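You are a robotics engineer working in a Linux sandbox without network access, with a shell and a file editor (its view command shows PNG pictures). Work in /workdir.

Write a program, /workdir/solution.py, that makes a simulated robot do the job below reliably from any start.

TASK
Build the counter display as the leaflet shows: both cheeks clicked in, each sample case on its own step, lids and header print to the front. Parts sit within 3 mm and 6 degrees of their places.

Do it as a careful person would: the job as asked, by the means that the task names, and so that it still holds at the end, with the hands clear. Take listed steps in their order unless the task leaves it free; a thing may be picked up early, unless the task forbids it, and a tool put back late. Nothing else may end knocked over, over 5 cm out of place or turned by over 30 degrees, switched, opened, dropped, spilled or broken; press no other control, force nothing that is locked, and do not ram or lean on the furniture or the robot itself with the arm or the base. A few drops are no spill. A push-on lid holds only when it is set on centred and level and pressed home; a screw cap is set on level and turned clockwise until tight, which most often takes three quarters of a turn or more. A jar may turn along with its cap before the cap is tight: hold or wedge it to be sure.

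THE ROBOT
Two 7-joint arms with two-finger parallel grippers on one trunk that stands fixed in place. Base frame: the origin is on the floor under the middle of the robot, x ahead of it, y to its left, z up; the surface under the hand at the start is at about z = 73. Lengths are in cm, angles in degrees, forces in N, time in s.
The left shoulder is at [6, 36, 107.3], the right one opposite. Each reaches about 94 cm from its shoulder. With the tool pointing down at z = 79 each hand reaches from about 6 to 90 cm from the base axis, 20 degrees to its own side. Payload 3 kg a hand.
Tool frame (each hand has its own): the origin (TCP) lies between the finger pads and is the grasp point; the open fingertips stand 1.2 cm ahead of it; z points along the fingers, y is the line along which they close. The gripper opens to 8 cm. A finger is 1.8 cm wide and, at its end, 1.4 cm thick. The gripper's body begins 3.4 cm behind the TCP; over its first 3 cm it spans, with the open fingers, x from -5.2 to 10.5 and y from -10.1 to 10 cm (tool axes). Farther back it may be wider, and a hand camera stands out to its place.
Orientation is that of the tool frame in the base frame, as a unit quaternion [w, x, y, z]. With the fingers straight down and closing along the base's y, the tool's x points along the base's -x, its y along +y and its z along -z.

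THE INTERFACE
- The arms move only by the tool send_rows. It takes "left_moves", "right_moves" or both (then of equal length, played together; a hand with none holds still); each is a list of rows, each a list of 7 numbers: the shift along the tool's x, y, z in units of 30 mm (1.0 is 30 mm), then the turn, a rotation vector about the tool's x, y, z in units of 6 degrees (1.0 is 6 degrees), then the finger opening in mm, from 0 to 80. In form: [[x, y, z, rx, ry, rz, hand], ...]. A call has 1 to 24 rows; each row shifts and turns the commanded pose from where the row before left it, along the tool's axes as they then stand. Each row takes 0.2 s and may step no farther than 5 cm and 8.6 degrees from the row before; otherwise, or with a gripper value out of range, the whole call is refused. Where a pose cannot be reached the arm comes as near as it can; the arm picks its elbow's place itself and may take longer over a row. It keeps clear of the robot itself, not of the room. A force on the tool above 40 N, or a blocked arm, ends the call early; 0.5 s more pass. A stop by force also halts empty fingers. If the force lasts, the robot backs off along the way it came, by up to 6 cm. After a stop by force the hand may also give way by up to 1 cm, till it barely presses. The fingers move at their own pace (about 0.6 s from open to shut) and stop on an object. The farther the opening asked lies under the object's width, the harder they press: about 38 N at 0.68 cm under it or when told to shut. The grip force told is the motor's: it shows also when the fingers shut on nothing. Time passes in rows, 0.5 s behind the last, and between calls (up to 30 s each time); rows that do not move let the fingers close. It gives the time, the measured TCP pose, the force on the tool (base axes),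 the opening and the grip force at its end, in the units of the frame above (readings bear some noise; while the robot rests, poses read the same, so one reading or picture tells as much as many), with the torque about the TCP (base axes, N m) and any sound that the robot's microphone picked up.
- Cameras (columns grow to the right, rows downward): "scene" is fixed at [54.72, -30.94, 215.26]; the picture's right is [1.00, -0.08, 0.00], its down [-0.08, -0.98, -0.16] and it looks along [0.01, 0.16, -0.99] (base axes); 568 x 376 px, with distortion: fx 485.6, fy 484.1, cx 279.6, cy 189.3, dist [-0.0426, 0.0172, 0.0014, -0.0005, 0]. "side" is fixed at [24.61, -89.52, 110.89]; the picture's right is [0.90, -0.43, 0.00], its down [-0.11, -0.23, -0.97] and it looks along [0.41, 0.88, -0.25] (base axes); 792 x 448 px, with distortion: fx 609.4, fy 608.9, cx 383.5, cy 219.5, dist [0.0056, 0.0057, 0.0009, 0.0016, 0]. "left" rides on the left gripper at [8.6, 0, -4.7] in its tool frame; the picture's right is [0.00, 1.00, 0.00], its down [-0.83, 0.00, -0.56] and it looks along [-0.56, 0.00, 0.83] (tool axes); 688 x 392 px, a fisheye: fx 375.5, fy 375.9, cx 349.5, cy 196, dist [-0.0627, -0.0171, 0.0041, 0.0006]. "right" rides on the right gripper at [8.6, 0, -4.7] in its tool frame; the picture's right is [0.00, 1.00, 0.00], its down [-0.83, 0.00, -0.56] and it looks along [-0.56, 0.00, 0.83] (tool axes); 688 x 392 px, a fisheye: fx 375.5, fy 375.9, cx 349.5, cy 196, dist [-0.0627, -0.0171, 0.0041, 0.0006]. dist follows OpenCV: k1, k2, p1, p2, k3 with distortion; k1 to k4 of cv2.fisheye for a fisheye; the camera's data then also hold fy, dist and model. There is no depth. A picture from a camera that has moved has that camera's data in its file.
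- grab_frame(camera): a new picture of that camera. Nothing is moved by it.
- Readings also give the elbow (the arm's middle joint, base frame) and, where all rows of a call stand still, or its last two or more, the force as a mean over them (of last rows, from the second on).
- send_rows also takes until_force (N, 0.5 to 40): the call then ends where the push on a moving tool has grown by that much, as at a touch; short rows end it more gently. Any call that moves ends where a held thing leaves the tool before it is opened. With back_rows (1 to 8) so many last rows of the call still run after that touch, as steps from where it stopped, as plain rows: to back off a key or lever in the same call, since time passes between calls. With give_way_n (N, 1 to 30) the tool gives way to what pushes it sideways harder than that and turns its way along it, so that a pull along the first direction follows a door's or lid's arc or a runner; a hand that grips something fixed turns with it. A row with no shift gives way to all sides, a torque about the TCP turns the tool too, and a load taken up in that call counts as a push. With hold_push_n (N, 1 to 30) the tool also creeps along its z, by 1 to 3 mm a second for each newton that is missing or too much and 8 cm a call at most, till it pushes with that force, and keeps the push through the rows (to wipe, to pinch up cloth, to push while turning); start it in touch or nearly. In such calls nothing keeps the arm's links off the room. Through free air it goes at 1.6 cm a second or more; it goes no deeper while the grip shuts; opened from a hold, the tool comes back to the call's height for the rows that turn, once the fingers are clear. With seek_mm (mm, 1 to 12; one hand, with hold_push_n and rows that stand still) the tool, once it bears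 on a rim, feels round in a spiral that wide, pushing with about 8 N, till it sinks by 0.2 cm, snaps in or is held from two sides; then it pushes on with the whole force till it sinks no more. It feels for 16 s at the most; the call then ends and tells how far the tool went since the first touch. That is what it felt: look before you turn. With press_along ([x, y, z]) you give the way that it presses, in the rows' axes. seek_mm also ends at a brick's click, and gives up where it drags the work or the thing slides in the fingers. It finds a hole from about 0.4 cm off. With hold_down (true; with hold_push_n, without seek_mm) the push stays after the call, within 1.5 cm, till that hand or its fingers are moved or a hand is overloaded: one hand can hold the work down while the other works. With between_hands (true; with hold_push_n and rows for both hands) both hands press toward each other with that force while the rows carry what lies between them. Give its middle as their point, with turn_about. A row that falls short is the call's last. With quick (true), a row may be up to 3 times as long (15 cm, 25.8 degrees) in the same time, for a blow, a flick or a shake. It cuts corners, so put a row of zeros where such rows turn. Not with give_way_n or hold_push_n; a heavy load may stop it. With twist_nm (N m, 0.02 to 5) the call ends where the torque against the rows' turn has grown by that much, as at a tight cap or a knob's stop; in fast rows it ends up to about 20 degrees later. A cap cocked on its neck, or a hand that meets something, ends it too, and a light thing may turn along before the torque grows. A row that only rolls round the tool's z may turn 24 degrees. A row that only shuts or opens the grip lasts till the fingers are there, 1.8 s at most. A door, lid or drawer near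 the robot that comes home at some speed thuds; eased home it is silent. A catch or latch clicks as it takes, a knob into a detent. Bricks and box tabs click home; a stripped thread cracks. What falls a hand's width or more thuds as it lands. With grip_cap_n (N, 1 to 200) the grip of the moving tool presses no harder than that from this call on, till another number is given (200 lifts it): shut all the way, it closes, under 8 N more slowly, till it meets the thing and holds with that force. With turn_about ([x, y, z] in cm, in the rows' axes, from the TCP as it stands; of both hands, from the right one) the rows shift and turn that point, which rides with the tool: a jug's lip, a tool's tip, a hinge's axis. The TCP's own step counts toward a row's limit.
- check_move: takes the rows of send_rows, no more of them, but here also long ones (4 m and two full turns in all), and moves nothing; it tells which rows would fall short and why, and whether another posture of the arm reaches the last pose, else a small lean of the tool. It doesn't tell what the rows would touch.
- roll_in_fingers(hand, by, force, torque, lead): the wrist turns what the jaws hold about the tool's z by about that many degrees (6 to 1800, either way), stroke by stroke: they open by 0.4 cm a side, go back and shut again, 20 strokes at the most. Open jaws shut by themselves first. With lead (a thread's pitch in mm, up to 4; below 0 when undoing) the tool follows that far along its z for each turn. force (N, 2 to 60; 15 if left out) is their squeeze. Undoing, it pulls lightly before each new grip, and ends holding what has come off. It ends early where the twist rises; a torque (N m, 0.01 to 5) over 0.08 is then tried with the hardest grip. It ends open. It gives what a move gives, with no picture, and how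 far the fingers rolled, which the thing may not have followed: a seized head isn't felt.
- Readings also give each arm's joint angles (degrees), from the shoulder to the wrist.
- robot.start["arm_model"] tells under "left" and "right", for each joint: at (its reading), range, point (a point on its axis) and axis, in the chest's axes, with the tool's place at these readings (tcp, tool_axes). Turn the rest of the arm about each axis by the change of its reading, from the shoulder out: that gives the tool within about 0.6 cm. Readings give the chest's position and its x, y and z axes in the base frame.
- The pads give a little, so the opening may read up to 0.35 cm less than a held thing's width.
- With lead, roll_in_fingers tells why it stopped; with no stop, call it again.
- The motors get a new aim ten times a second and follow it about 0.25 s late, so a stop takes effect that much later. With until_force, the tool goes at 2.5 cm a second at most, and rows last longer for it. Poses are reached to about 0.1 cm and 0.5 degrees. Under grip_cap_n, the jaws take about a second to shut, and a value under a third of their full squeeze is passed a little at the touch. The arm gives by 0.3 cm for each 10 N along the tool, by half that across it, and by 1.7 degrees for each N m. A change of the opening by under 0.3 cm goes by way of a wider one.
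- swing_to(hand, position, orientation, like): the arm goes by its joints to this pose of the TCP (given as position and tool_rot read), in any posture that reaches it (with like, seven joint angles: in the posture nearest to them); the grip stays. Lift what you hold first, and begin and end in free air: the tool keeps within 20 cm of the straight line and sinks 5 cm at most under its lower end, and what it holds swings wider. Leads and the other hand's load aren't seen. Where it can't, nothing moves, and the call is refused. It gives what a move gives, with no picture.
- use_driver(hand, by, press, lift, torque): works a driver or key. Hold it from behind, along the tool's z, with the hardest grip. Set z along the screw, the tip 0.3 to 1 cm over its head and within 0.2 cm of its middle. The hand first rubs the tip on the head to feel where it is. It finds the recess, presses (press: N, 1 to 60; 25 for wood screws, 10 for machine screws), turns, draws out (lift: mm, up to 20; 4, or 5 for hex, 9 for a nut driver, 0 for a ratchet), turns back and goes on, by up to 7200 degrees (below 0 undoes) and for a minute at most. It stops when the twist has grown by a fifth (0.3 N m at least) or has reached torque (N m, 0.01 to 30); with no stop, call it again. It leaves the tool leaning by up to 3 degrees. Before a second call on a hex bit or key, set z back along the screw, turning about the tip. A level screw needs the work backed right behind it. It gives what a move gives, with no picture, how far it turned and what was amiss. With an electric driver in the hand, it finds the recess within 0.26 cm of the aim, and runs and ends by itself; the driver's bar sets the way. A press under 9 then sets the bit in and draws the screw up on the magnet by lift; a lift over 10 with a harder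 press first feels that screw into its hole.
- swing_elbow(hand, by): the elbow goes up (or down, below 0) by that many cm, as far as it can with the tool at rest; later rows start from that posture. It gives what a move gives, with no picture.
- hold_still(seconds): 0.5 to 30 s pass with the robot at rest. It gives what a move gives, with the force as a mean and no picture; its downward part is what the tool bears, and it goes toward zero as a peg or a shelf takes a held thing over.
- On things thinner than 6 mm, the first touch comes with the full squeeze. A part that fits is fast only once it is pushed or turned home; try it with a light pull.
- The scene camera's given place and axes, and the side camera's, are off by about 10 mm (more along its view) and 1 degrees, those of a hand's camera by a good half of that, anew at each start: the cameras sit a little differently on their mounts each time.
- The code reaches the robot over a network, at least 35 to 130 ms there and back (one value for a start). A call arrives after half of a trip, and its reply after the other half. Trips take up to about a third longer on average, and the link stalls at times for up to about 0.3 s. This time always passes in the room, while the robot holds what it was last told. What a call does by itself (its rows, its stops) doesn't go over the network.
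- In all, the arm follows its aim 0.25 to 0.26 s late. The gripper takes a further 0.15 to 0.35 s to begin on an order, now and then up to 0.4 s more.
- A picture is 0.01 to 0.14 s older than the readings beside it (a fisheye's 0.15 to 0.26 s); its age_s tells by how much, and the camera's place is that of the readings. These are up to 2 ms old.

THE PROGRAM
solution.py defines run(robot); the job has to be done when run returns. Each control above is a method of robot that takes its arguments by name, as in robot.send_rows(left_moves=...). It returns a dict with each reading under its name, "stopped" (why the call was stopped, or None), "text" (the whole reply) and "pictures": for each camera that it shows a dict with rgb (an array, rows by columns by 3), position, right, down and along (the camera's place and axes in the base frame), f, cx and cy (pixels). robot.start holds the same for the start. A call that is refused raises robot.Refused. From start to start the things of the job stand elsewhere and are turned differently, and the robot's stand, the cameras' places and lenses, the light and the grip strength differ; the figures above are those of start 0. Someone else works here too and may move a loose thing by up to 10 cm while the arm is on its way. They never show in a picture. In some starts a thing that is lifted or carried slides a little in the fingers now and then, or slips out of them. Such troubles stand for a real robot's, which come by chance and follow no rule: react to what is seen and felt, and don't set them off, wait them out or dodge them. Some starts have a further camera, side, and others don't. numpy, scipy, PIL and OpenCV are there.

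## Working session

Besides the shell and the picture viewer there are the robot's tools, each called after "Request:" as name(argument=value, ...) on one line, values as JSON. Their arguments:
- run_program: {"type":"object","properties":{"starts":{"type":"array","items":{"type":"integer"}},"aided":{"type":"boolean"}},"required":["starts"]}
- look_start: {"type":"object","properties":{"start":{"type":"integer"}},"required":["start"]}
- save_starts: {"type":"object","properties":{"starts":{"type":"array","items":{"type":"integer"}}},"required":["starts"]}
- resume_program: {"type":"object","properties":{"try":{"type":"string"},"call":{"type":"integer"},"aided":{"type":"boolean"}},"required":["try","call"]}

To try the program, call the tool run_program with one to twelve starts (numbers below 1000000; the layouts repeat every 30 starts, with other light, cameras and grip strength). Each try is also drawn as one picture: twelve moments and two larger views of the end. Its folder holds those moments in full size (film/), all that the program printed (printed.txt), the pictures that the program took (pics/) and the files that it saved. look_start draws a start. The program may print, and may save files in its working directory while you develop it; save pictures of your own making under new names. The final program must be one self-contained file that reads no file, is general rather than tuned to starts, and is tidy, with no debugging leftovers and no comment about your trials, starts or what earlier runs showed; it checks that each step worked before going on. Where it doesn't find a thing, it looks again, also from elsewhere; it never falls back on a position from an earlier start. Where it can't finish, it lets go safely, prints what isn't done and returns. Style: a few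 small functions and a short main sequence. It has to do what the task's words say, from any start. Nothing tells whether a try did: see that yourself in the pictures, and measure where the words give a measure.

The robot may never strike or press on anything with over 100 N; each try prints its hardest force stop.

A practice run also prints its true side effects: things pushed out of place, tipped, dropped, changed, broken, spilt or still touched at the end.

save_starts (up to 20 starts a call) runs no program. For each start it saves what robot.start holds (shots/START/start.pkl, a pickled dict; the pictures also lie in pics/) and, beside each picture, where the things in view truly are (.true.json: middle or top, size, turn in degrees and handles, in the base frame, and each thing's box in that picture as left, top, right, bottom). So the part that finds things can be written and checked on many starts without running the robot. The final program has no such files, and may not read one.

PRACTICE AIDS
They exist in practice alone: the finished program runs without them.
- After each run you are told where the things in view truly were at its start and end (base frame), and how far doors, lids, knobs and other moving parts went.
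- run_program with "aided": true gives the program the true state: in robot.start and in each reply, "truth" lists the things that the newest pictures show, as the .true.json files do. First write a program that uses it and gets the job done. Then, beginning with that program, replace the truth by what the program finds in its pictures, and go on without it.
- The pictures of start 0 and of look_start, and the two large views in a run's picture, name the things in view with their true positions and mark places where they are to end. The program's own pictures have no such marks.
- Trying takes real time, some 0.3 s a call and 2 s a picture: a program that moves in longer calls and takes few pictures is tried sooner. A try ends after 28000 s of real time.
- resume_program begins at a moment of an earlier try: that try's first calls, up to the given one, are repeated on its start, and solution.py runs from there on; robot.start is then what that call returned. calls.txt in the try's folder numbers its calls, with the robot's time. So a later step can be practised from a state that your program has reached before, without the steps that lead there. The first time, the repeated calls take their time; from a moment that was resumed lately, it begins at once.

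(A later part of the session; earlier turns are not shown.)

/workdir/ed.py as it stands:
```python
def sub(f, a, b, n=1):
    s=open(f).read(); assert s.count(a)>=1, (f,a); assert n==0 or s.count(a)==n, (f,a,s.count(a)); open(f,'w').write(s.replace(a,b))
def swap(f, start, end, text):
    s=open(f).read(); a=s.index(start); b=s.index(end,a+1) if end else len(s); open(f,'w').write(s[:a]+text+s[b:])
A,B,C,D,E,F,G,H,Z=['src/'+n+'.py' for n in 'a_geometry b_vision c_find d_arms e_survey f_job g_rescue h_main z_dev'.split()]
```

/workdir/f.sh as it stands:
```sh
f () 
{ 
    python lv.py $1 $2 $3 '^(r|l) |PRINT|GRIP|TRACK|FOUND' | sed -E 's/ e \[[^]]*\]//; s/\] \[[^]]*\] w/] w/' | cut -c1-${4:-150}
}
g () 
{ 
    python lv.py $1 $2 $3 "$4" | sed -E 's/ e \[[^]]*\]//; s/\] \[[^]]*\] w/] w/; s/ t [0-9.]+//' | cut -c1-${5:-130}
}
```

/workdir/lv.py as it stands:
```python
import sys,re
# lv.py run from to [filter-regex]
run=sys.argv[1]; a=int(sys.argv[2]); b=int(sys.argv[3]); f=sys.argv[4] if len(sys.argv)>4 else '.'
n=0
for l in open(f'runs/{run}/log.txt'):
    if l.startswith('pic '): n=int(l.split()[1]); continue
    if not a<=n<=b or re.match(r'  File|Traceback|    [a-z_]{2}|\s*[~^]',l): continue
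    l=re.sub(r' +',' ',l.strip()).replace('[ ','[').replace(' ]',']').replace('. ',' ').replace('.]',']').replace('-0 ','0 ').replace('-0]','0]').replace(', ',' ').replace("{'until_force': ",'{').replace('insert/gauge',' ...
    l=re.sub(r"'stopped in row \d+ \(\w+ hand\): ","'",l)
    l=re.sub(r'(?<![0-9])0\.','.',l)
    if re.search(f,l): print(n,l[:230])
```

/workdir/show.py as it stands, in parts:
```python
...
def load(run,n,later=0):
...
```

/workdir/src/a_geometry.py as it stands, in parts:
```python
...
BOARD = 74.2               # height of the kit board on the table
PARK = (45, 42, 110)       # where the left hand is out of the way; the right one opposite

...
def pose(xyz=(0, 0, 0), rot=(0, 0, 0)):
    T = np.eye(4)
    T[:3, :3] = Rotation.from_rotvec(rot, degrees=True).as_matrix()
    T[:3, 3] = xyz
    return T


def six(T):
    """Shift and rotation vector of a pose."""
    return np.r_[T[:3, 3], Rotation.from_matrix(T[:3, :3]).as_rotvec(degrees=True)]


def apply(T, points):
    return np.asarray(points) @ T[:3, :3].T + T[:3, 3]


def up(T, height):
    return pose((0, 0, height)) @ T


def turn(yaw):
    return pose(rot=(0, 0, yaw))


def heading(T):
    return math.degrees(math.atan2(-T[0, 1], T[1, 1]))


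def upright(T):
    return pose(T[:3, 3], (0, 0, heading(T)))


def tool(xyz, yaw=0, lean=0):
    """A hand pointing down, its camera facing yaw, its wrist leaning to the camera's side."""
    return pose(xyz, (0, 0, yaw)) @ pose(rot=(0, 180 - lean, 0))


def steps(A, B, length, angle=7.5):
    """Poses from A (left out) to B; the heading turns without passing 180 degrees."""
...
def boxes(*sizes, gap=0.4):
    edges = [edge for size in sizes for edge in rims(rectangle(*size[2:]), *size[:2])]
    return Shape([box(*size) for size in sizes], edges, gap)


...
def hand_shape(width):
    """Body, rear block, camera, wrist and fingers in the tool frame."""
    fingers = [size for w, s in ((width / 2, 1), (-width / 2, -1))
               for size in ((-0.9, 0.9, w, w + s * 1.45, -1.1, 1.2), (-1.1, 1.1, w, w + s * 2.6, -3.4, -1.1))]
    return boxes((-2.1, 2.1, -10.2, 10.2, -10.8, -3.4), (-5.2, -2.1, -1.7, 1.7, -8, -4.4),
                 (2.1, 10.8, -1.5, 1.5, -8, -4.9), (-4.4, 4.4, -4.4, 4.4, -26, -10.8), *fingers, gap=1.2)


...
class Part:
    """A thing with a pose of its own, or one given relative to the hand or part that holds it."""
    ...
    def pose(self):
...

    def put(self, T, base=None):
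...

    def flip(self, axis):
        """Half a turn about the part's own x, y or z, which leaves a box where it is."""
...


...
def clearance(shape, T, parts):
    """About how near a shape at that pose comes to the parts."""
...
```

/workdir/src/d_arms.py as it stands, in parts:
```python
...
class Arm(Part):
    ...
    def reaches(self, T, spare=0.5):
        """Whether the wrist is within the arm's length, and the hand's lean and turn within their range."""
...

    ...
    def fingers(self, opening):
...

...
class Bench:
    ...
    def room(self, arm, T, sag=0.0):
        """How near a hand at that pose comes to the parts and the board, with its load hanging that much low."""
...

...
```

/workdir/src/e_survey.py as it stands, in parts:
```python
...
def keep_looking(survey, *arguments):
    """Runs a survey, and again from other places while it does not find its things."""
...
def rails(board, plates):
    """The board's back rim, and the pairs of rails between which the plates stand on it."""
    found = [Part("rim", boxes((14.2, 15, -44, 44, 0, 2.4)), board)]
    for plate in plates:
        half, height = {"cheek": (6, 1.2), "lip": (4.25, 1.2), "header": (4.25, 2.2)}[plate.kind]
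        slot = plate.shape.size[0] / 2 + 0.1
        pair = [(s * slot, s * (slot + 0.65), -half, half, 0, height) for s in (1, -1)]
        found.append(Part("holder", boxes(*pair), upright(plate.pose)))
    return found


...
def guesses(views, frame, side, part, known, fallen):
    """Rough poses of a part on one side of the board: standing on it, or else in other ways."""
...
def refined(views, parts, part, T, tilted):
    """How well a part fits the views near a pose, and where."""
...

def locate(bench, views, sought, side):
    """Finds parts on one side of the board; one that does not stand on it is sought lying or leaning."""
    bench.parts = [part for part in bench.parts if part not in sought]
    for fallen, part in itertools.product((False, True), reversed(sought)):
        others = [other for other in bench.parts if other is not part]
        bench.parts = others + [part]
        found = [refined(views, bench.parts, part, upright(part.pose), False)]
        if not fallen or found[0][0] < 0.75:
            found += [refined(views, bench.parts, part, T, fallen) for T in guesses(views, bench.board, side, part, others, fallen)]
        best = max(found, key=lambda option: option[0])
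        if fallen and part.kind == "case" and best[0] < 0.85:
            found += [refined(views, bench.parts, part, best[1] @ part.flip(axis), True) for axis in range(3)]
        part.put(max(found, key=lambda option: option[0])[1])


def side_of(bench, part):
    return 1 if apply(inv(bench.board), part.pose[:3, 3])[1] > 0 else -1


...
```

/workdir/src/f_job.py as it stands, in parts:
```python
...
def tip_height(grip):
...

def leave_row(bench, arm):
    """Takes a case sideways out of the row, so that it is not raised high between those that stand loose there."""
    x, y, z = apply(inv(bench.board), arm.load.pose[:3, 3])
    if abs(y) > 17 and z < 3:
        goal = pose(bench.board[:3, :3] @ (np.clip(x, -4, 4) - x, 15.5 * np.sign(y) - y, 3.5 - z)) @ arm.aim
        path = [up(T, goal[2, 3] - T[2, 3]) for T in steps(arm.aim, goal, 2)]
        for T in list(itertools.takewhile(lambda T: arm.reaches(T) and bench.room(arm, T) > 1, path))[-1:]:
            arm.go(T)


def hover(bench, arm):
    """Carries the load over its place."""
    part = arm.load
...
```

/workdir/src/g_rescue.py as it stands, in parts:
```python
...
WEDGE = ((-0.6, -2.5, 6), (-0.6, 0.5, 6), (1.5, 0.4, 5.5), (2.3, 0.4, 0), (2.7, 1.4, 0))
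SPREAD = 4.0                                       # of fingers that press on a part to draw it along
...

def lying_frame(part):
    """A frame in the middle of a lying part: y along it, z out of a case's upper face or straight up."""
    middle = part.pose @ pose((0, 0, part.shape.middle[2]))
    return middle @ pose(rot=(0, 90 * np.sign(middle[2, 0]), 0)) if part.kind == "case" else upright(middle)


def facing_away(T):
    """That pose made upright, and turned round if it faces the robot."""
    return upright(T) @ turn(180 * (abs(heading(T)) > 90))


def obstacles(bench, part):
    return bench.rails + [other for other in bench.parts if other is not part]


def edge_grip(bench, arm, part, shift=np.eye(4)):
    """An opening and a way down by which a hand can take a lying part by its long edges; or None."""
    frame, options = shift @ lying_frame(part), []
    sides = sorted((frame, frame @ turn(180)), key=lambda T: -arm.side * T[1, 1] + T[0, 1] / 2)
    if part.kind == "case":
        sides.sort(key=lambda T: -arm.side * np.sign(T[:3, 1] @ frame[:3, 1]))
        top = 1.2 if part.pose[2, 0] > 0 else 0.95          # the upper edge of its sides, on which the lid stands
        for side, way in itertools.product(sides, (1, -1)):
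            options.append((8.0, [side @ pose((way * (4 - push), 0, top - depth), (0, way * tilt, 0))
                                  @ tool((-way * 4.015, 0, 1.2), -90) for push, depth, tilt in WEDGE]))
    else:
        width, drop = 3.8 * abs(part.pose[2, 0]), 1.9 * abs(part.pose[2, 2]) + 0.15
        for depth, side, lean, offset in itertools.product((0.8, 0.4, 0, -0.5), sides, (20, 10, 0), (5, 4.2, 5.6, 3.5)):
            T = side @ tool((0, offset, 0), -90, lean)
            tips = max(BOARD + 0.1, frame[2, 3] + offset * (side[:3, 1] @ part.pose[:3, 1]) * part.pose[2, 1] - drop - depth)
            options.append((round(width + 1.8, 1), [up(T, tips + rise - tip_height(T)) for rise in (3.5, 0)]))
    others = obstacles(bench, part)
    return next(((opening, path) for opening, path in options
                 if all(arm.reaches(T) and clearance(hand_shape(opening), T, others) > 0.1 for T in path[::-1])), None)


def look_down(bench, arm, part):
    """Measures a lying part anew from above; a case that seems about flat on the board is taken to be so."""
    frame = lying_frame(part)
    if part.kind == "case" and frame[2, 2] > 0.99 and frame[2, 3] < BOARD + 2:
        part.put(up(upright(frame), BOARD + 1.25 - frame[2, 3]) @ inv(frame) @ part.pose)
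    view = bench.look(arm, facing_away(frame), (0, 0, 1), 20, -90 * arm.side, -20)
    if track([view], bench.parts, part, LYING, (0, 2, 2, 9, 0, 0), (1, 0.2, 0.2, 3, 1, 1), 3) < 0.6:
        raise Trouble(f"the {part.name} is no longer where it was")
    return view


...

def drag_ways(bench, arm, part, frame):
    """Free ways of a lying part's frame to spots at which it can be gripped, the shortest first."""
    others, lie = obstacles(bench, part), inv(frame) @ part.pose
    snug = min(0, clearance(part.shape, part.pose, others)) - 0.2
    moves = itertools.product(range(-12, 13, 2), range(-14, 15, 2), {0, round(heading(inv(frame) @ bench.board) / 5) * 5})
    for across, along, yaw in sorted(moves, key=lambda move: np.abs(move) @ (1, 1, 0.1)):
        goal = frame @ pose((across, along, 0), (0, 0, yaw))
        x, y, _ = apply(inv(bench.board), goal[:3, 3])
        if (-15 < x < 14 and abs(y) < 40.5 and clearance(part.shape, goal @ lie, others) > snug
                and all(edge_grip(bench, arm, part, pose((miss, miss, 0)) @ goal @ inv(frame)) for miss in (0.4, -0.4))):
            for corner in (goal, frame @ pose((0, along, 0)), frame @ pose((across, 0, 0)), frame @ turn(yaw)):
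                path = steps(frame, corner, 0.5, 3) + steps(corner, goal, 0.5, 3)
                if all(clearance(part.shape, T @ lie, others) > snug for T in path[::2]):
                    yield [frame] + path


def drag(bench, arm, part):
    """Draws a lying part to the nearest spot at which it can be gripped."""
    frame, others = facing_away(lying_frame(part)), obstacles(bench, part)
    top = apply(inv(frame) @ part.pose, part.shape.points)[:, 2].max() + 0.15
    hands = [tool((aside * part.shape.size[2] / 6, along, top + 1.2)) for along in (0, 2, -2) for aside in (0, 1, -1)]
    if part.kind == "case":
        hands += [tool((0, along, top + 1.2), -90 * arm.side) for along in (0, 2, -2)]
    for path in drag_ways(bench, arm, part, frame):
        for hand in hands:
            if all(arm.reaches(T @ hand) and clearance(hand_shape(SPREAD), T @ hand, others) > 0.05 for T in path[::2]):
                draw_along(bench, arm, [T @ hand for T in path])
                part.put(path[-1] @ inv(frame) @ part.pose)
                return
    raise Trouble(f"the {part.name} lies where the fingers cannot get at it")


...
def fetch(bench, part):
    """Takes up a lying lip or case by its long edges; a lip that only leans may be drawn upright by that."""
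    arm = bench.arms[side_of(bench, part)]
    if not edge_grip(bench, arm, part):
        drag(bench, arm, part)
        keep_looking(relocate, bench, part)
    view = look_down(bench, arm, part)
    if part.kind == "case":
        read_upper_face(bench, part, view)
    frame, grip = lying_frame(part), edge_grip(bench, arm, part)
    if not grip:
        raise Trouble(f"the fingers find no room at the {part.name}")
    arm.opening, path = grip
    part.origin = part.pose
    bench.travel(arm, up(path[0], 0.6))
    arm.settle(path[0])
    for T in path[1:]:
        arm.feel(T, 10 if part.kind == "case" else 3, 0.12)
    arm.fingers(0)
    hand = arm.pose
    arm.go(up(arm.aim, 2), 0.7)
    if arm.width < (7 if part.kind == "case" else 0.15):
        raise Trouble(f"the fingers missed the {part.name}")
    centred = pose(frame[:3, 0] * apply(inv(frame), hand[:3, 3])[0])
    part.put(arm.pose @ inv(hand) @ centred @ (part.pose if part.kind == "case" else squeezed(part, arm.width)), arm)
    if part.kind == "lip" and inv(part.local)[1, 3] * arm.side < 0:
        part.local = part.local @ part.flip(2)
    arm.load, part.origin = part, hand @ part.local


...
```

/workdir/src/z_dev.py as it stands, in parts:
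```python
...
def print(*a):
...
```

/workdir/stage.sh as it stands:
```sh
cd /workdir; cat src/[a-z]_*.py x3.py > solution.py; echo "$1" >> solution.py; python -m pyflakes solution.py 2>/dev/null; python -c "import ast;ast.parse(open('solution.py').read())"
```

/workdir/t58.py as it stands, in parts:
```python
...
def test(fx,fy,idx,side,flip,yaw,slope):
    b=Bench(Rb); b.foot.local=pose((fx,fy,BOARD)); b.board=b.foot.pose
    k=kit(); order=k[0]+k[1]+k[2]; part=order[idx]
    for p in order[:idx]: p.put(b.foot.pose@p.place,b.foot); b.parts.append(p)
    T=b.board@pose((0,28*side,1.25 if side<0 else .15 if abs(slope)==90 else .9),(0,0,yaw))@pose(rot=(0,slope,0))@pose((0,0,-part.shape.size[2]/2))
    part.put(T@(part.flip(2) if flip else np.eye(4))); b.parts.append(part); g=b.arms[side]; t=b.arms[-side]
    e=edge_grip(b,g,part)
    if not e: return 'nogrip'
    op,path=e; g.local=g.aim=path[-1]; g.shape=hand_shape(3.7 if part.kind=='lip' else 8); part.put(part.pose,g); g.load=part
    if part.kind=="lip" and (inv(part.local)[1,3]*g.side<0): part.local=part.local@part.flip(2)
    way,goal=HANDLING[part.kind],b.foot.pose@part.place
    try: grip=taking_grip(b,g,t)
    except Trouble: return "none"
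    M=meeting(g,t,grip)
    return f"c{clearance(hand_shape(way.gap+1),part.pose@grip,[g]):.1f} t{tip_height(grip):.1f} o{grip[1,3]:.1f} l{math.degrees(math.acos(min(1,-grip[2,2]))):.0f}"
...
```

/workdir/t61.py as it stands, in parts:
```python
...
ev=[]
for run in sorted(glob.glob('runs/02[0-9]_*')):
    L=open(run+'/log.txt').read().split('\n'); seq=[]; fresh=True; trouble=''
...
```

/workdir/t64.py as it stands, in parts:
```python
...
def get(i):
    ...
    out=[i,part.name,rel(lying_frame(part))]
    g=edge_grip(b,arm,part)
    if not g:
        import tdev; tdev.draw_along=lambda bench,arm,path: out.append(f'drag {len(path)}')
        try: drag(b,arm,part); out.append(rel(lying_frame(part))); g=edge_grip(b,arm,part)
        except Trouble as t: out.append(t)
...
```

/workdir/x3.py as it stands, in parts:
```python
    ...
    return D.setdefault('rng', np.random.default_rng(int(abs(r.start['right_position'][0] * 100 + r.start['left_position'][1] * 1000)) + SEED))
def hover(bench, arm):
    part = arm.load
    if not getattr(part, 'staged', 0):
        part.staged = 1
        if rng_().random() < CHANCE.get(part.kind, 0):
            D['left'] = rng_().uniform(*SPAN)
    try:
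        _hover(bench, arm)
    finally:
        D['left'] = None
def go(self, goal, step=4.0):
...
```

View /workdir/v/a.png

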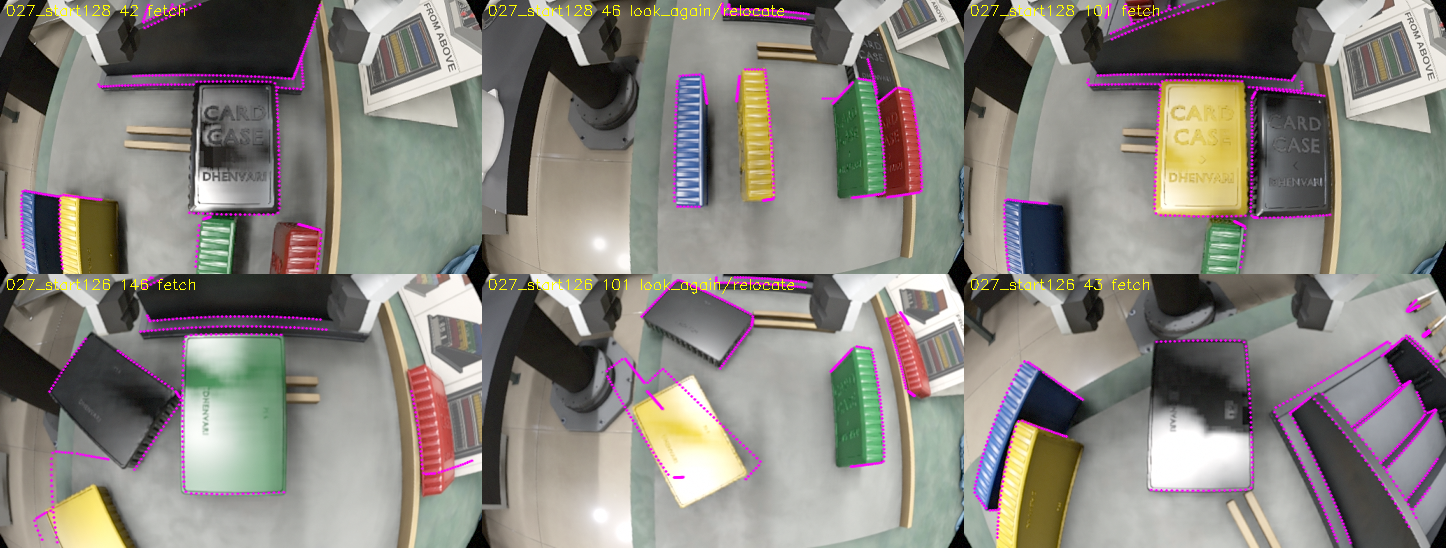

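```bash
cd /workdir && python - <<'EOF'
from ed import *
swap(G,'def lying_frame(','def facing_away(','''def lying_frame(part):
    """A frame in the middle of a lying part: y along it, z out of a case's upper face or straight up."""
    middle = part.pose @ pose((0, 0, part.shape.middle[2]))
    return middle @ pose(rot=(0, 90 * np.sign(middle[2, 0]), 0)) if part.kind == "case" else upright(middle)


def flat_on_board(case):
    frame = lying_frame(case)
    return up(upright(frame), BOARD + 1.25 - frame[2, 3]) @ inv(frame) @ case.pose


def propped(case):
    """Whether a lying case rests on something, where it would tip or turn under the fingers."""
    frame = lying_frame(case)
    return frame[2, 2] < 0.997 or frame[2, 3] > BOARD + 1.65


''')
swap(G,'def obstacles(','def look_down(','''def obstacles(bench, part):
    """What may be in the way at a part, the nearest first."""
    others = bench.rails + [other for other in bench.parts if other is not part]
    return sorted(others, key=lambda other: clearance(part.shape, part.pose, [other]))


def clear(shape, T, others, margin):
    return all(clearance(shape, T, [other]) > margin for other in others)


def edge_grip(arm, part, others):
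    """An opening and a way down by which a hand can take a lying part by its long edges; or None."""
    frame, options = lying_frame(part), []
    sides = sorted((frame, frame @ turn(180)), key=lambda T: -arm.side * T[1, 1] + T[0, 1] / 2)
    if part.kind == "lip":
        width, drop = 3.8 * abs(part.pose[2, 0]), 1.9 * abs(part.pose[2, 2]) + 0.15
        for depth, side, lean, offset in itertools.product((0.8, 0.4, 0, -0.5), sides, (20, 10, 0), (5, 4.2, 5.6, 3.5)):
            T = side @ tool((0, offset, 0), -90, lean)
            tips = max(BOARD + 0.1, frame[2, 3] + offset * (side[:3, 1] @ part.pose[:3, 1]) * part.pose[2, 1] - drop - depth)
            options.append((round(width + 1.8, 1), [up(T, tips + rise - tip_height(T)) for rise in (3.5, 0)]))
    elif not propped(part):
        top = 1.2 if part.pose[2, 0] > 0 else 0.95          # the upper edge of its sides, on which the lid stands
        for side, way in itertools.product(sides, (1, -1)):
            options.append((8.0, [side @ pose((way * (4 - push), 0, top - depth), (0, way * tilt, 0))
                                  @ tool((-way * 4.015, 0, 1.2), -90) for push, depth, tilt in WEDGE]))
    return next(((opening, path) for opening, path in options
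                 if all(arm.reaches(T) and clear(hand_shape(opening), T, others, 0.1) for T in path[::-1])), None)


''')
sub(G,'''    if part.kind == "case" and frame[2, 2] > 0.99 and frame[2, 3] < BOARD + 2:
        part.put(up(upright(frame), BOARD + 1.25 - frame[2, 3]) @ inv(frame) @ part.pose)
''','''    if part.kind == "case" and not propped(part) and frame[2, 3] > BOARD + 0.8:
        part.put(flat_on_board(part))
''')
swap(G,'def drag_ways(','def drag(','''def drag_ways(bench, arm, part, frame, others):
    """Free ways of a lying part's frame to spots at which it can be gripped, the shortest first."""
    lie, landed = (inv(frame) @ T for T in (part.pose, flat_on_board(part) if part.kind == "case" else part.pose))
    snug = min(0, clearance(part.shape, part.pose, others)) - 0.2
    moves = itertools.product(range(-18, 19, 2), range(-14, 15, 2), {0, round(heading(inv(frame) @ bench.board) / 5) * 5})
    for across, along, yaw in sorted(moves, key=lambda move: np.abs(move) @ (1, 1, 0.1)):
        goal = frame @ pose((across, along, 0), (0, 0, yaw))
        x, y, _ = apply(inv(bench.board), goal[:3, 3])
        if (-15 < x < 14 and abs(y) < 41.5 and clear(part.shape, goal @ landed, others, -0.1 if part.kind == "case" else snug)
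                and all(edge_grip(arm, Part(part.name, part.shape, pose((miss, miss, 0)) @ goal @ landed), others)
                        for miss in (0.4, -0.4))):
            for corner in (goal, frame @ pose((0, along, 0)), frame @ pose((across, 0, 0)), frame @ turn(yaw)):
                path = steps(frame, corner, 0.5, 3) + steps(corner, goal, 0.5, 3)
                if all(clear(part.shape, T @ lie, others, snug) for T in path[::2]):
                    yield [frame] + path


''')
sub(G,"drag_ways(bench, arm, part, frame):\n        for","drag_ways(bench, arm, part, frame, others):\n        for")
sub(G,"clearance(hand_shape(SPREAD), T @ hand, others) > 0.05","clear(hand_shape(SPREAD), T @ hand, others, 0.05)")
sub(G,'''    if not edge_grip(bench, arm, part):
        drag(bench, arm, part)
        keep_looking(relocate, bench, part)
    view = look_down(bench, arm, part)
''','''    view = look_down(bench, arm, part)
    if not edge_grip(arm, part, obstacles(bench, part)):
        drag(bench, arm, part)
        keep_looking(relocate, bench, part)
        view = look_down(bench, arm, part)
''')
sub(G,"lying_frame(part), edge_grip(bench, arm, part)","lying_frame(part), edge_grip(arm, part, obstacles(bench, part))")
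swap(E,'def locate(','def side_of(','''def locate(bench, views, sought, side):
    """Finds parts on one side of the board; one that does not stand on it is sought lying or leaning."""
    known = [part for part in bench.parts if part not in sought]
    for fallen, part in itertools.product((False, True), reversed(sought)):
        known = [other for other in known if other is not part]
        found = [refined(views, known + [part], part, upright(part.pose), False)]
        if not fallen or found[0][0] < 0.75:
            found += [refined(views, known + [part], part, T, fallen) for T in guesses(views, bench.board, side, part, known, fallen)]
        score, best = max(found, key=lambda option: option[0])
        if fallen and part.kind == "case" and 0.4 < score < 0.85:
            found += [refined(views, known + [part], part, best @ part.flip(axis), True) for axis in range(3)]
            score, best = max(found, key=lambda option: option[0])
        part.put(best)
        known += [part] * (score > 0.5)
    bench.parts = [part for part in sought if part not in known] + known


''')
swap(F,'def leave_row(','def hover(','''def leave_row(bench, arm):
    """Takes a case out of the row and away from the board's edges, so that it is raised where nothing loose stands."""
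    x, y, z = apply(inv(bench.board), arm.load.pose[:3, 3])
    if abs(y) > 17 and z < 3:
        for shift in ((0, 14.9 * np.sign(y) - y, 3.5 - z), (np.clip(x, -5, 3) - x, 0, 0)):
            goal = pose(bench.board[:3, :3] @ shift) @ arm.aim
            path = [up(T, goal[2, 3] - T[2, 3]) for T in steps(arm.aim, goal, 1)]
            for T in list(itertools.takewhile(lambda T: arm.reaches(T) and bench.room(arm, T) > 0.5, path))[-1:]:
                arm.go(T)


''')
sub('t64.py','edge_grip(b,arm,part)','edge_grip(arm,part,obstacles(b,part))',0)
sub('t64.py',"out.append(rel(lying_frame(part)));","part.kind=='case' and part.put(flat_on_board(part)); out.append(rel(lying_frame(part)));")
sub('t58.py','edge_grip(b,g,part)','edge_grip(g,part,obstacles(b,part))')
EOF
grep -n "found = \[refined(views, known" -B3 -A3 src/e_survey.py | head -5; sed -i "s/for run in sorted(glob.glob('runs\/02\[0-9\]_\*'))/for run in sorted(glob.glob('runs\/0[2-9][0-9]_*'))/" t61.py; python t61.py | tr '|' '\n' | tail -11 | tr '\n' '|'; export OMP_NUM_THREADS=1; echo; (python t64.py 26 38 45 18 48 49 50 51 > /tmp/a.txt &  python t64.py 52 53 54 55 56 35 41 > /tmp/b.txt; wait); cat /tmp/a.txt /tmp/b.txt | sort -n
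```

```text
182-    known = [part for part in bench.parts if part not in sought]
183-    for fallen, part in itertools.product((False, True), reversed(sought)):
184-        known = [other for other in known if other is not part]
185:        found = [refined(views, known + [part], part, upright(part.pose), False)]
186-        if not fallen or found[0][0] < 0.75:
 47 026_start125 61 white lip | 48 027_start126 33 black case | 49 027_start126 66 red case | 50 027_start126 100 yellow case | 51 027_start126 136 green case | 52 027_start128 37 black case | 53 027_start128 61 red case | 54 027_start128 96 yellow case | 55 027_start128 114 green case | 56 027_start128 134 blue case | 
18 yellow case [ -9.21 -27.67   1.21   2.8 ] drag 22 [ -8.72 -37.66   1.25   2.8 ] grip 8.0 [ -6.01 -37.53   2.25  92.8 ] cpu 0
26 black case [  -7.52  -18.13    2.36 -131.54] the black case lies where the fingers cannot get at it cpu 1
35 white lip [ 1.98 31.05  1.45 -4.4 ] drag 6 [-0.02 31.2   1.45 -4.4 ] grip 5.6 [  0.36  36.19   1.86 -94.4 ] cpu 0
38 red case [  11.4   -15.55    2.41 -179.48] drag 6 [   9.4   -15.56    1.25 -179.48] grip 8.0 [ 12.11 -15.54   2.25  90.52] cpu 0
41 white lip [-7.21 27.14  0.96 -0.04] drag 8 [-9.21 25.14  0.96 -0.04] grip 5.2 [-9.21 19.54  1.3  89.96] cpu 1
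45 black case [  -5.14  -18.49    2.33 -153.24] the black case lies where the fingers cannot get at it cpu 0
48 black case [ -7.32 -18.05   2.18  68.18] drag 41 [-14.75 -15.08   1.25  -1.82] grip 8.0 [-17.46 -14.99   2.    88.18] cpu 0
49 red case [  11.31  -26.51    2.31 -179.79] drag 37 [   7.36  -40.53    1.25 -179.79] grip 8.0 [  4.65 -40.54   2.25  90.21] cpu 1
50 yellow case [-15.34 -30.51   1.18  26.76] the yellow case lies where the fingers cannot get at it cpu 4
51 green case [ -2.77 -16.86   2.31  -2.55] drag 14 [ -3.03 -22.86   1.25  -2.55] grip 8.0 [ -0.32 -22.98   2.    87.45] cpu 0
52 black case [  4.62 -15.23   2.37   2.23] the black case lies where the fingers cannot get at it cpu 0
53 red case [  8.99 -29.6    1.35  -3.94] drag 29 [  6.18 -41.44   1.25  -3.94] grip 8.0 [  3.47 -41.25   2.25  86.06] cpu 0
54 yellow case [  2.68 -15.26   2.03   3.6 ] drag 31 [-11.3  -16.14   1.25   3.6 ] grip 8.0 [-14.01 -16.31   2.25 -86.4 ] cpu 0
55 green case [ 10.5  -28.03   1.19   0.94] grip 8.0 [ 13.18 -27.96   2.28  90.99] cpu 0
56 blue case [-11.39 -15.92   1.25   2.39] grip 8.0 [ -8.73 -15.79   2.37  92.43] cpu 0
```

```bash
cd /workdir && python - <<'EOF'
from ed import *
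swap(G,'def drag_ways(','def drag(','''def drag_ways(bench, arm, part, frame, others):
    """Free ways of a lying part's frame to spots at which it can be gripped, the shortest first."""
    lie, landed = (inv(frame) @ T for T in (part.pose, flat_on_board(part) if part.kind == "case" else part.pose))
    snug = min(0, clearance(part.shape, part.pose, others)) - 0.2
    x0, y0, z, _, _, yaw0 = six(inv(bench.board) @ frame)

    def at(x, y, yaw):
        return bench.board @ pose((x, y, z), (0, 0, yaw))

    spots = itertools.product(x0 + np.arange(-24, 25, 2), [*(y0 + np.arange(-24, 25, 2)), AISLE * arm.side], (yaw0, 0))
    for x, y, yaw in sorted(spots, key=lambda spot: abs(np.subtract(spot, (x0, y0, yaw0))) @ (1, 1, 0.1)):
        goal = at(x, y, yaw)
        if (-15.5 < x < 14 and 10 < y * arm.side < 41.5 and clear(part.shape, goal @ landed, others, min(snug, -0.3))
                and all(edge_grip(arm, Part(part.name, part.shape, pose((miss, miss, 0)) @ goal @ landed), others)
                        for miss in (0.3, -0.3))):
            for corner in (goal, at(x0, y, yaw), at(x0, y, yaw0), at(x, y0, yaw0), at(x0, y0, yaw)):
                path = steps(frame, corner, 0.5, 3) + steps(corner, goal, 0.5, 3)
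                if all(clear(part.shape, T @ lie, others, snug) for T in path[::2]):
                    yield [frame] + path


''')
sub(G,'''            options.append((8.0, [side @ pose((way * (4 - push), 0, top - depth), (0, way * tilt, 0))
                                  @ tool((-way * 4.015, 0, 1.2), -90) for push, depth, tilt in WEDGE]))
''','''            if clear(part.shape, pose(-way * WEDGE[-1][0] * side[:3, 0]) @ part.pose, others, -0.5):
                options.append((8.0, [side @ pose((way * (4 - push), 0, top - depth), (0, way * tilt, 0))
                                      @ tool((-way * 4.015, 0, 1.2), -90) for push, depth, tilt in WEDGE]))
''')
sub(F,"14.9 * np.sign(y) - y","AISLE * np.sign(y) - y")
sub(A,"PARK = (","AISLE = 15.0               # the middle of the free strip between the foot and the rows beside it\nPARK = (")
EOF
export OMP_NUM_THREADS=1; (python t64.py 26 38 45 18 48 49 50 51 > /tmp/a.txt &  python t64.py 52 53 54 55 56 35 41 > /tmp/b.txt; wait); cat /tmp/a.txt /tmp/b.txt | sort -n
```

```text
18 yellow case [ -9.21 -27.67   1.21   2.8 ] drag 22 [ -9.21 -37.67   1.25   2.8 ] grip 8.0 [ -6.5  -37.54   2.25  92.8 ] cpu 1
26 black case [  -7.52  -18.13    2.36 -131.54] drag 27 [-11.52 -15.     1.25 180.  ] grip 8.0 [-14.23 -15.     2.   -90.  ] cpu 0
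35 white lip [ 1.98 31.05  1.45 -4.4 ] drag 7 [-0.02 31.05  1.45 -4.4 ] grip 5.6 [  0.36  36.03   1.86 -94.4 ] cpu 0
38 red case [  11.4   -15.55    2.41 -179.48] drag 3 [  11.4   -15.55    1.25 -179.48] grip 8.0 [ 14.11 -15.52   2.25  90.52] cpu 0
41 white lip [-7.21 27.14  0.96 -0.04] drag 8 [-9.21 25.14  0.96 -0.04] grip 5.2 [-9.21 19.54  1.3  89.96] cpu 1
45 black case [  -5.14  -18.49    2.33 -153.24] drag 22 [-11.14 -15.     1.25 180.  ] grip 8.0 [-13.85 -15.     2.   -90.  ] cpu 0
48 black case [ -7.32 -18.05   2.18  68.18] the black case lies where the fingers cannot get at it cpu 1
49 red case [  11.31  -26.51    2.31 -179.79] drag 39 [   7.31  -40.51    1.25 -179.79] grip 8.0 [  4.6  -40.52   2.25  90.21] cpu 1
50 yellow case [-15.34 -30.51   1.18  26.76] the yellow case lies where the fingers cannot get at it cpu 10
51 green case [ -2.77 -16.86   2.31  -2.55] drag 15 [ -2.77 -22.86   1.25  -2.55] grip 8.0 [ -0.05 -22.98   2.    87.45] cpu 0
52 black case [  4.62 -15.23   2.37   2.23] drag 34 [-11.38 -15.23   1.25   2.23] grip 8.0 [-14.09 -15.34   2.   -87.77] cpu 0
53 red case [  8.99 -29.6    1.35  -3.94] the red case lies where the fingers cannot get at it cpu 2
54 yellow case [  2.68 -15.26   2.03   3.6 ] drag 31 [-11.32 -15.26   1.25   3.6 ] grip 8.0 [-14.03 -15.43   2.25 -86.4 ] cpu 0
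55 green case [ 10.5  -28.03   1.19   0.94] grip 8.0 [ 13.18 -27.96   2.28  90.99] cpu 0
56 blue case [-11.39 -15.92   1.25   2.39] grip 8.0 [-14.15 -16.02   2.13  92.43] cpu 0
```

```bash
cd /workdir && python - <<'EOF'
from ed import *
sub(E,"boxes((14.2, 15, -44, 44, 0, 2.4))","boxes((14.2, 20, -44, 44, 0, 2.4))")
sub(E,"The board's back rim, and","The board's back rim with the space behind it, and")
sub(G,"y * arm.side < 41.5","y * arm.side < 42.5")
sub(G,"(goal, at(x0, y, yaw), at(x0, y, yaw0), at(x, y0, yaw0), at(x0, y0, yaw)):","itertools.starmap(at, itertools.product((x, x0), (y, y0), (yaw, yaw0))):")
EOF
export OMP_NUM_THREADS=1; (python t64.py 38 48 49 50 > /tmp/a.txt &  python t64.py 53 55 35 41 37 40 > /tmp/b.txt; wait); cat /tmp/a.txt /tmp/b.txt | sort -n
```

```text
35 white lip [ 1.98 31.05  1.45 -4.4 ] drag 7 [-0.02 31.05  1.45 -4.4 ] grip 5.6 [  0.36  36.03   1.86 -94.4 ] cpu 0
37 white lip [-3.1  32.61  1.37 11.46] grip 5.5 [ -4.1   37.51   1.54 -78.54] cpu 0
38 red case [  11.4   -15.55    2.41 -179.48] the red case lies where the fingers cannot get at it cpu 1
40 white lip [ 1.69 30.39  1.51 -1.3 ] grip 5.5 [  1.8   35.38   1.54 -91.3 ] cpu 0
41 white lip [-7.21 27.14  0.96 -0.04] drag 8 [-9.21 25.14  0.96 -0.04] grip 5.2 [-9.21 19.54  1.3  89.96] cpu 1
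48 black case [ -7.32 -18.05   2.18  68.18] drag 42 [-15.32 -15.     1.25  -0.  ] grip 8.0 [-18.03 -15.     2.    90.  ] cpu 1
49 red case [  11.31  -26.51    2.31 -179.79] drag 39 [   7.31  -40.51    1.25 -179.79] grip 8.0 [  4.6  -40.52   2.25  90.21] cpu 0
50 yellow case [-15.34 -30.51   1.18  26.76] the yellow case lies where the fingers cannot get at it cpu 12
53 red case [  8.99 -29.6    1.35  -3.94] drag 27 [  6.99 -41.6    1.25  -3.94] grip 8.0 [  4.29 -41.42   2.25  86.06] cpu 0
55 green case [ 10.5  -28.03   1.19   0.94] drag 11 [  6.5  -28.03   1.25   0.94] grip 8.0 [  3.78 -28.08   2.25  90.94] cpu 0
```

```bash
cd /workdir && python - <<'EOF'
from ed import *
sub(E,'''    """The board's back rim with the space behind it, and the pairs of rails between which the plates stand on it."""
    found = [Part("rim", boxes((14.2, 20, -44, 44, 0, 2.4)), board)]
''','''    """The board's back rim, the table's front edge, and the pairs of rails between which the plates stand."""
    found = [Part("bound", boxes(size, gap=2), board) for size in ((14.2, 20, -44, 44, -1, 2.4), (-27, -20.5, -44, 44, -1, 0.8))]
''')
sub(G,"y0 + np.arange(-24, 25, 2)","y0 + np.arange(-28, 29, 2)")
EOF
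export OMP_NUM_THREADS=1; (python t64.py 38 48 56 26 > /tmp/a.txt &  python t64.py 52 54 45 18 > /tmp/b.txt; wait); cat /tmp/a.txt /tmp/b.txt | sort -n; python t62.py 50; . ./f.sh; g 027_start128 79 83 '^(r|l) |PRINT|GRIP|TRACK' 110 | grep -v ' foot ' | head -40
```

```text
18 yellow case [ -9.21 -27.67   1.21   2.8 ] drag 22 [ -9.21 -37.67   1.25   2.8 ] grip 8.0 [ -6.5  -37.54   2.25  92.8 ] cpu 1
26 black case [  -7.52  -18.13    2.36 -131.54] drag 27 [-11.52 -15.     1.25 180.  ] grip 8.0 [-14.23 -15.     2.   -90.  ] cpu 0
38 red case [  11.4   -15.55    2.41 -179.48] drag 62 [   7.4   -41.55    1.25 -179.48] grip 8.0 [  4.68 -41.57   2.25  90.52] cpu 1
45 black case [  -5.14  -18.49    2.33 -153.24] drag 22 [-11.14 -15.     1.25 180.  ] grip 8.0 [-13.85 -15.     2.   -90.  ] cpu 0
48 black case [ -7.32 -18.05   2.18  68.18] the black case lies where the fingers cannot get at it cpu 3
52 black case [  4.62 -15.23   2.37   2.23] drag 34 [-11.38 -15.23   1.25   2.23] grip 8.0 [-14.09 -15.34   2.   -87.77] cpu 0
54 yellow case [  2.68 -15.26   2.03   3.6 ] drag 31 [-11.32 -15.26   1.25   3.6 ] grip 8.0 [-14.03 -15.43   2.25 -86.4 ] cpu 0
56 blue case [-11.39 -15.92   1.25   2.39] grip 8.0 [-14.15 -16.02   2.13  92.43] cpu 0
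50 027_start126 blue case sup 0.29 err 93.84 tilt 0/90 BAD; *yellow case sup 0.86 err 0.11 tilt 89/90 cpu 36
79 TRACK hand_over red case moved [-.06 -.02 .03 -.45 .2 -.28] err [.28 .02 -.12 -1.71 69] sup .74
79 GRIP red case left [0 5.4 7.69] tips 6.35 lean 10 cpu .6
79 l hand_over 1 [48.51 -.07 104.07] F [.2 .7 -.7] w 4.32
79 l hand_over 8 {4} [51.66 .22 102.54] F [.8 -1.1 -.7] w 4.32
79 l hand_over 4 [51.68 .21 102.55] F [.3 .2 -.7] w 2.46
79 r hand_over 4 [56.04 -4.83 102.82] F [-.3 -.6 .4] w 8.01
79 r hand_over 7 [57.67 -5.15 107.08] F [-.2 .3 .3] w 8.01
79 r hand_over 4 [60.7 -17.35 110.46] F [-1.2 .8 -.3] w 8.01
79 r hand_over 16 [44.68 -42.07 109.88] F [.6 -.5 -.4] w 8.01
79 l insert 3 [51.8 .14 104.48] F [.7 .4 .2] w 2.46
79 l insert 11 [58.36 -4.11 96.36] F [-.3 .0 .3] w 2.46
79 l insert 1 [58.47 -4.13 94.91] F [-.8 .3 -.6] w 2.46
80 l insert/set_down 2 [59.28 -4.38 92.69] F [-1.3 -.5 -.1] w 2.46
80 l insert/set_down 1 [59.41 -4.28 92.65] F [.0 .2 -.6] w 2.46
80 l insert/set_down 1 [59.37 -4.43 92.52] F [.8 -.2 -.3] w 2.46
80 l insert/set_down 22 {4} [59.53 -4.37 86.03] F [-1.3 .1 -.8] w 2.46
80 l insert/set_down 1 [59.51 -4.47 85.83] F [-.3 -.5 -1.5] w 2.46
80 l insert/set_down 1 [59.56 -4.42 85.84] F [-1.8 -.6 -.4] w 2.46
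80 l 4 [59.63 -4.37 85.86] F [-.3 .1 -.6] w 3.29
80 l 3 [59.69 -4.22 91.47] F [.6 -1.0 -.2] w 3.29
81 l inspect 13 [53.9 -10.01 94.42] F [-.3 .1 .0] w 8.0
82 TRACK inspect red case moved [0 .06 0 0 0 -.49] err [0 .03 0 -.54 0] sup .85
82 r read_face 6 [51.64 -37.21 89.69] F [.3 -.1 1.6] w 8.01
83 TRACK read_face yellow case moved [-.64 .94 0 0 -.03 1.46] err [-2.53 1.19 .01 .2 0] sup .60
83 GRIP yellow case right [0 0 7.55] tips 6.35 lean 0 cpu .4
83 r pick 12 [53.63 -36.23 85.04] F [.6 .1 .4] w 3.81
```

```bash
cd /workdir && python - <<'EOF'
from ed import *
sub(G,"itertools.product((x, x0), (y, y0), (yaw, yaw0))","itertools.product((x, x0, x - 4), (y, y0), (yaw, yaw0))")
open('x3.py','a').write('''
_leave = leave_row
def leave_row(bench, arm):
    left, D['left'] = D.get('left'), None
    _leave(bench, arm)
    D['left'] = left
_keep = keep_looking
def keep_looking(survey, *a):
    if survey is relocate:
        try: return survey(*a, 0)
        except Trouble as t: print(t)
        return survey(*a, 20)
    return _keep(survey, *a)
''')
EOF
OMP_NUM_THREADS=1 python t64.py 48; sh stage.sh "CHANCE={'case':1}; SEED=3; TILT=(2,7); SPAN=(4,10); SKIP=('lip','header'); PATIENCE=1"
```

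```text
48 black case [ -7.32 -18.05   2.18  68.18] the black case lies where the fingers cannot get at it cpu 3
```

Request:
run_program(starts=[127,131], aided=true)

```text
start 127: the program ran to its end; ended at 1418 s after 591 calls; force stops 0; side effects: sample yellow is still touched; picture: runs/028_start127/film.png
truly, at the start (base frame, cm): display lip middle [58.3, 18.0, 76.1], turned -90.0 degrees; display lip middle [62.9, 18.0, 76.1], turned -90.0 degrees; display lip middle [67.5, 18.0, 76.1], turned -90.0 degrees; display lip middle [72.1, 18.0, 76.1], turned -90.0 degrees; display lip middle [76.7, 18.0, 76.1], turned -90.0 degrees; black sample case middle [70.5, -37.5, 78.2], turned -88.0 degrees; red sample case middle [82.7, -37.8, 78.2], turned -92.0 degrees; yellow sample case middle [65.3, -38.8, 78.2], turned 95.0 degrees; green sample case middle [76.6, -37.4, 78.2], turned -92.0 degrees; blue sample case middle [57.7, -36.3, 78.2], turned -76.0 degrees; header card middle [82.1, 18.0, 81.8], turned -90.0 degrees; left cheek middle [71.8, 4.8, 82.0], turned -90.0 degrees; right cheek middle [71.8, -23.8, 82.0], turned -90.0 degrees; stepped display foot middle [72.8, -9.5, 79.1], turned -90.0 degrees; display kit board middle [70.8, -9.5, 74.8], turned -90.0 degrees
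truly, at the end (base frame, cm): display lip middle [58.3, 18.0, 76.1], turned -90.0 degrees; display lip middle [62.9, 18.0, 76.1], turned -90.0 degrees; display lip middle [67.5, 18.0, 76.1], turned -90.0 degrees; display lip middle [72.1, 18.0, 76.1], turned -90.0 degrees; display lip middle [76.7, 18.0, 76.1], turned -90.0 degrees; black sample case middle [61.1, -20.5, 75.4], turned -83.0 degrees; red sample case middle [76.5, -22.7, 79.3], turned -76.0 degrees; yellow sample case middle [45.0, -42.0, 108.5], turned 0.0 degrees; green sample case middle [76.0, -42.7, 78.2], turned -85.0 degrees; blue sample case middle [57.7, -36.3, 78.2], turned -76.0 degrees; header card middle [82.3, 18.0, 81.8], turned -90.0 degrees; left cheek middle [74.0, 0.5, 82.6], turned -100.0 degrees; right cheek middle [71.7, -12.9, 82.6], turned -100.0 degrees; reject base with a missing corner middle [42.0, 61.0, 86.1], turned 98.0 degrees; ribbed case lid middle [27.0, 64.0, 86.4], turned -7.0 degrees; card case middle [27.0, 64.0, 86.1], turned -7.0 degrees
STAGED black case [ -2.2 -15.    8. ]
the black case slipped out of the right hand | pic 32
the right hand does not reach far enough | pic 39
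the black case lies where the fingers cannot get at it | pic 47
the black case lies where the fingers cannot get at it | pic 55
GAVE UP the black case could not be put in | pic 55
STAGED red case [  4.  -15.   11.1]
the red case slipped out of the right hand | pic 57
the red case was not found | pic 64
the red case was not found | pic 69
the red case was not found | pic 76
the red case was not found | pic 81
GAVE UP the red case could not be put in | pic 81
STAGED yellow case [ -7.5 -22.7   8.9]
the yellow case slipped out of the right hand | pic 83
the other hand cannot take over the yellow case | pic 97
the other hand cannot take over the yellow case | pic 98
GAVE UP the yellow case could not be put in | pic 98
the green case is no longer where it was | pic 99
the green case is no longer where it was | pic 100
the green case is no longer where it was | pic 101
the foot is no longer where it was | pic 103
the green case was not found | pic 110
the green case was not found | pic 115
the foot is no longer where it was | pic 117
the green case was not found | pic 124
the green case was not found | pic 129
GAVE UP the green case could not be put in | pic 129
the blue case is no longer where it was | pic 130
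the blue case is no longer where it was | pic 131
the blue case is no longer where it was | pic 132
the foot is no longer where it was | pic 134
the blue case is no longer where it was | pic 142
the blue case is no longer where it was | pic 143
the blue case is no longer where it was | pic 144
GAVE UP the blue case could not be put in | pic 144
t 1417.5 pics 144 cpu 1058 | pic 144

start 131: the program ran to its end; ended at 1376 s after 649 calls; force stops 0; side effects: sample green on the floor; sample green was dropped, not set down; sample blue was dropped, not set down; picture: runs/028_start131/film.png
truly, at the start (base frame, cm): display lip middle [48.3, 28.0, 76.1], turned -90.0 degrees; display lip middle [52.9, 28.0, 76.1], turned -90.0 degrees; display lip middle [57.5, 28.0, 76.1], turned -90.0 degrees; display lip middle [62.1, 28.0, 76.1], turned -90.0 degrees; display lip middle [66.7, 28.0, 76.1], turned -90.0 degrees; black sample case middle [60.5, -27.5, 78.2], turned -88.0 degrees; red sample case middle [72.7, -27.8, 78.2], turned -92.0 degrees; yellow sample case middle [54.4, -27.2, 78.2], turned -88.0 degrees; green sample case middle [66.6, -27.4, 78.2], turned -92.0 degrees; blue sample case middle [48.3, -27.9, 78.2], turned -88.0 degrees; header card middle [72.1, 28.0, 81.8], turned -90.0 degrees; left cheek middle [61.8, 14.8, 82.0], turned -90.0 degrees; right cheek middle [61.8, -13.8, 82.0], turned -90.0 degrees; stepped display foot middle [62.8, 0.5, 79.1], turned -90.0 degrees; display kit board middle [60.8, 0.5, 74.8], turned -90.0 degrees
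truly, at the end (base frame, cm): display lip middle [48.3, 28.0, 76.1], turned -90.0 degrees; display lip middle [52.9, 28.0, 76.1], turned -90.0 degrees; display lip middle [57.5, 28.0, 76.1], turned -90.0 degrees; display lip middle [62.1, 28.0, 76.1], turned -90.0 degrees; display lip middle [66.7, 28.0, 76.1], turned -90.0 degrees; black sample case middle [54.7, 0.5, 80.0], turned -89.0 degrees; red sample case middle [57.9, 0.5, 82.0], turned -84.0 degrees; yellow sample case middle [58.8, -34.3, 75.4], turned 131.0 degrees; green sample case middle [35.8, -10.9, 1.2], turned 90.0 degrees; blue sample case middle [63.9, -21.1, 76.0], turned -88.0 degrees; header card middle [72.3, 28.0, 81.8], turned -90.0 degrees; left cheek middle [62.7, 7.3, 82.6], turned -90.0 degrees; right cheek middle [62.7, -6.3, 82.6], turned -90.0 degrees; reject base with a missing corner middle [32.0, 71.0, 86.1], turned 98.0 degrees
STAGED black case [ -2.2 -15.1   8.7]
the black case slipped out of the right hand | pic 30
STAGED red case [  3.  -14.9   8.9]
the red case slipped out of the right hand | pic 44
STAGED yellow case [ -5.  -14.9  11.5]
the yellow case slipped out of the right hand | pic 60
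the yellow case is no longer where it was | pic 68
the yellow case is no longer where it was | pic 76
GAVE UP the yellow case could not be put in | pic 76
the green case was not found | pic 82
the green case was not found | pic 87
STAGED green case [-2.2  0.  23.2]
the green case slipped out of the left hand | pic 98
the green case was not found | pic 105
the green case was not found | pic 110
GAVE UP the green case could not be put in | pic 110
STAGED blue case [ -5.1 -15.1   7.8]
the blue case slipped out of the right hand | pic 112
the fingers find no room at the blue case | pic 126
the fingers find no room at the blue case | pic 140
GAVE UP the blue case could not be put in | pic 140
t 1375.1 pics 140 cpu 588 | pic 140
```

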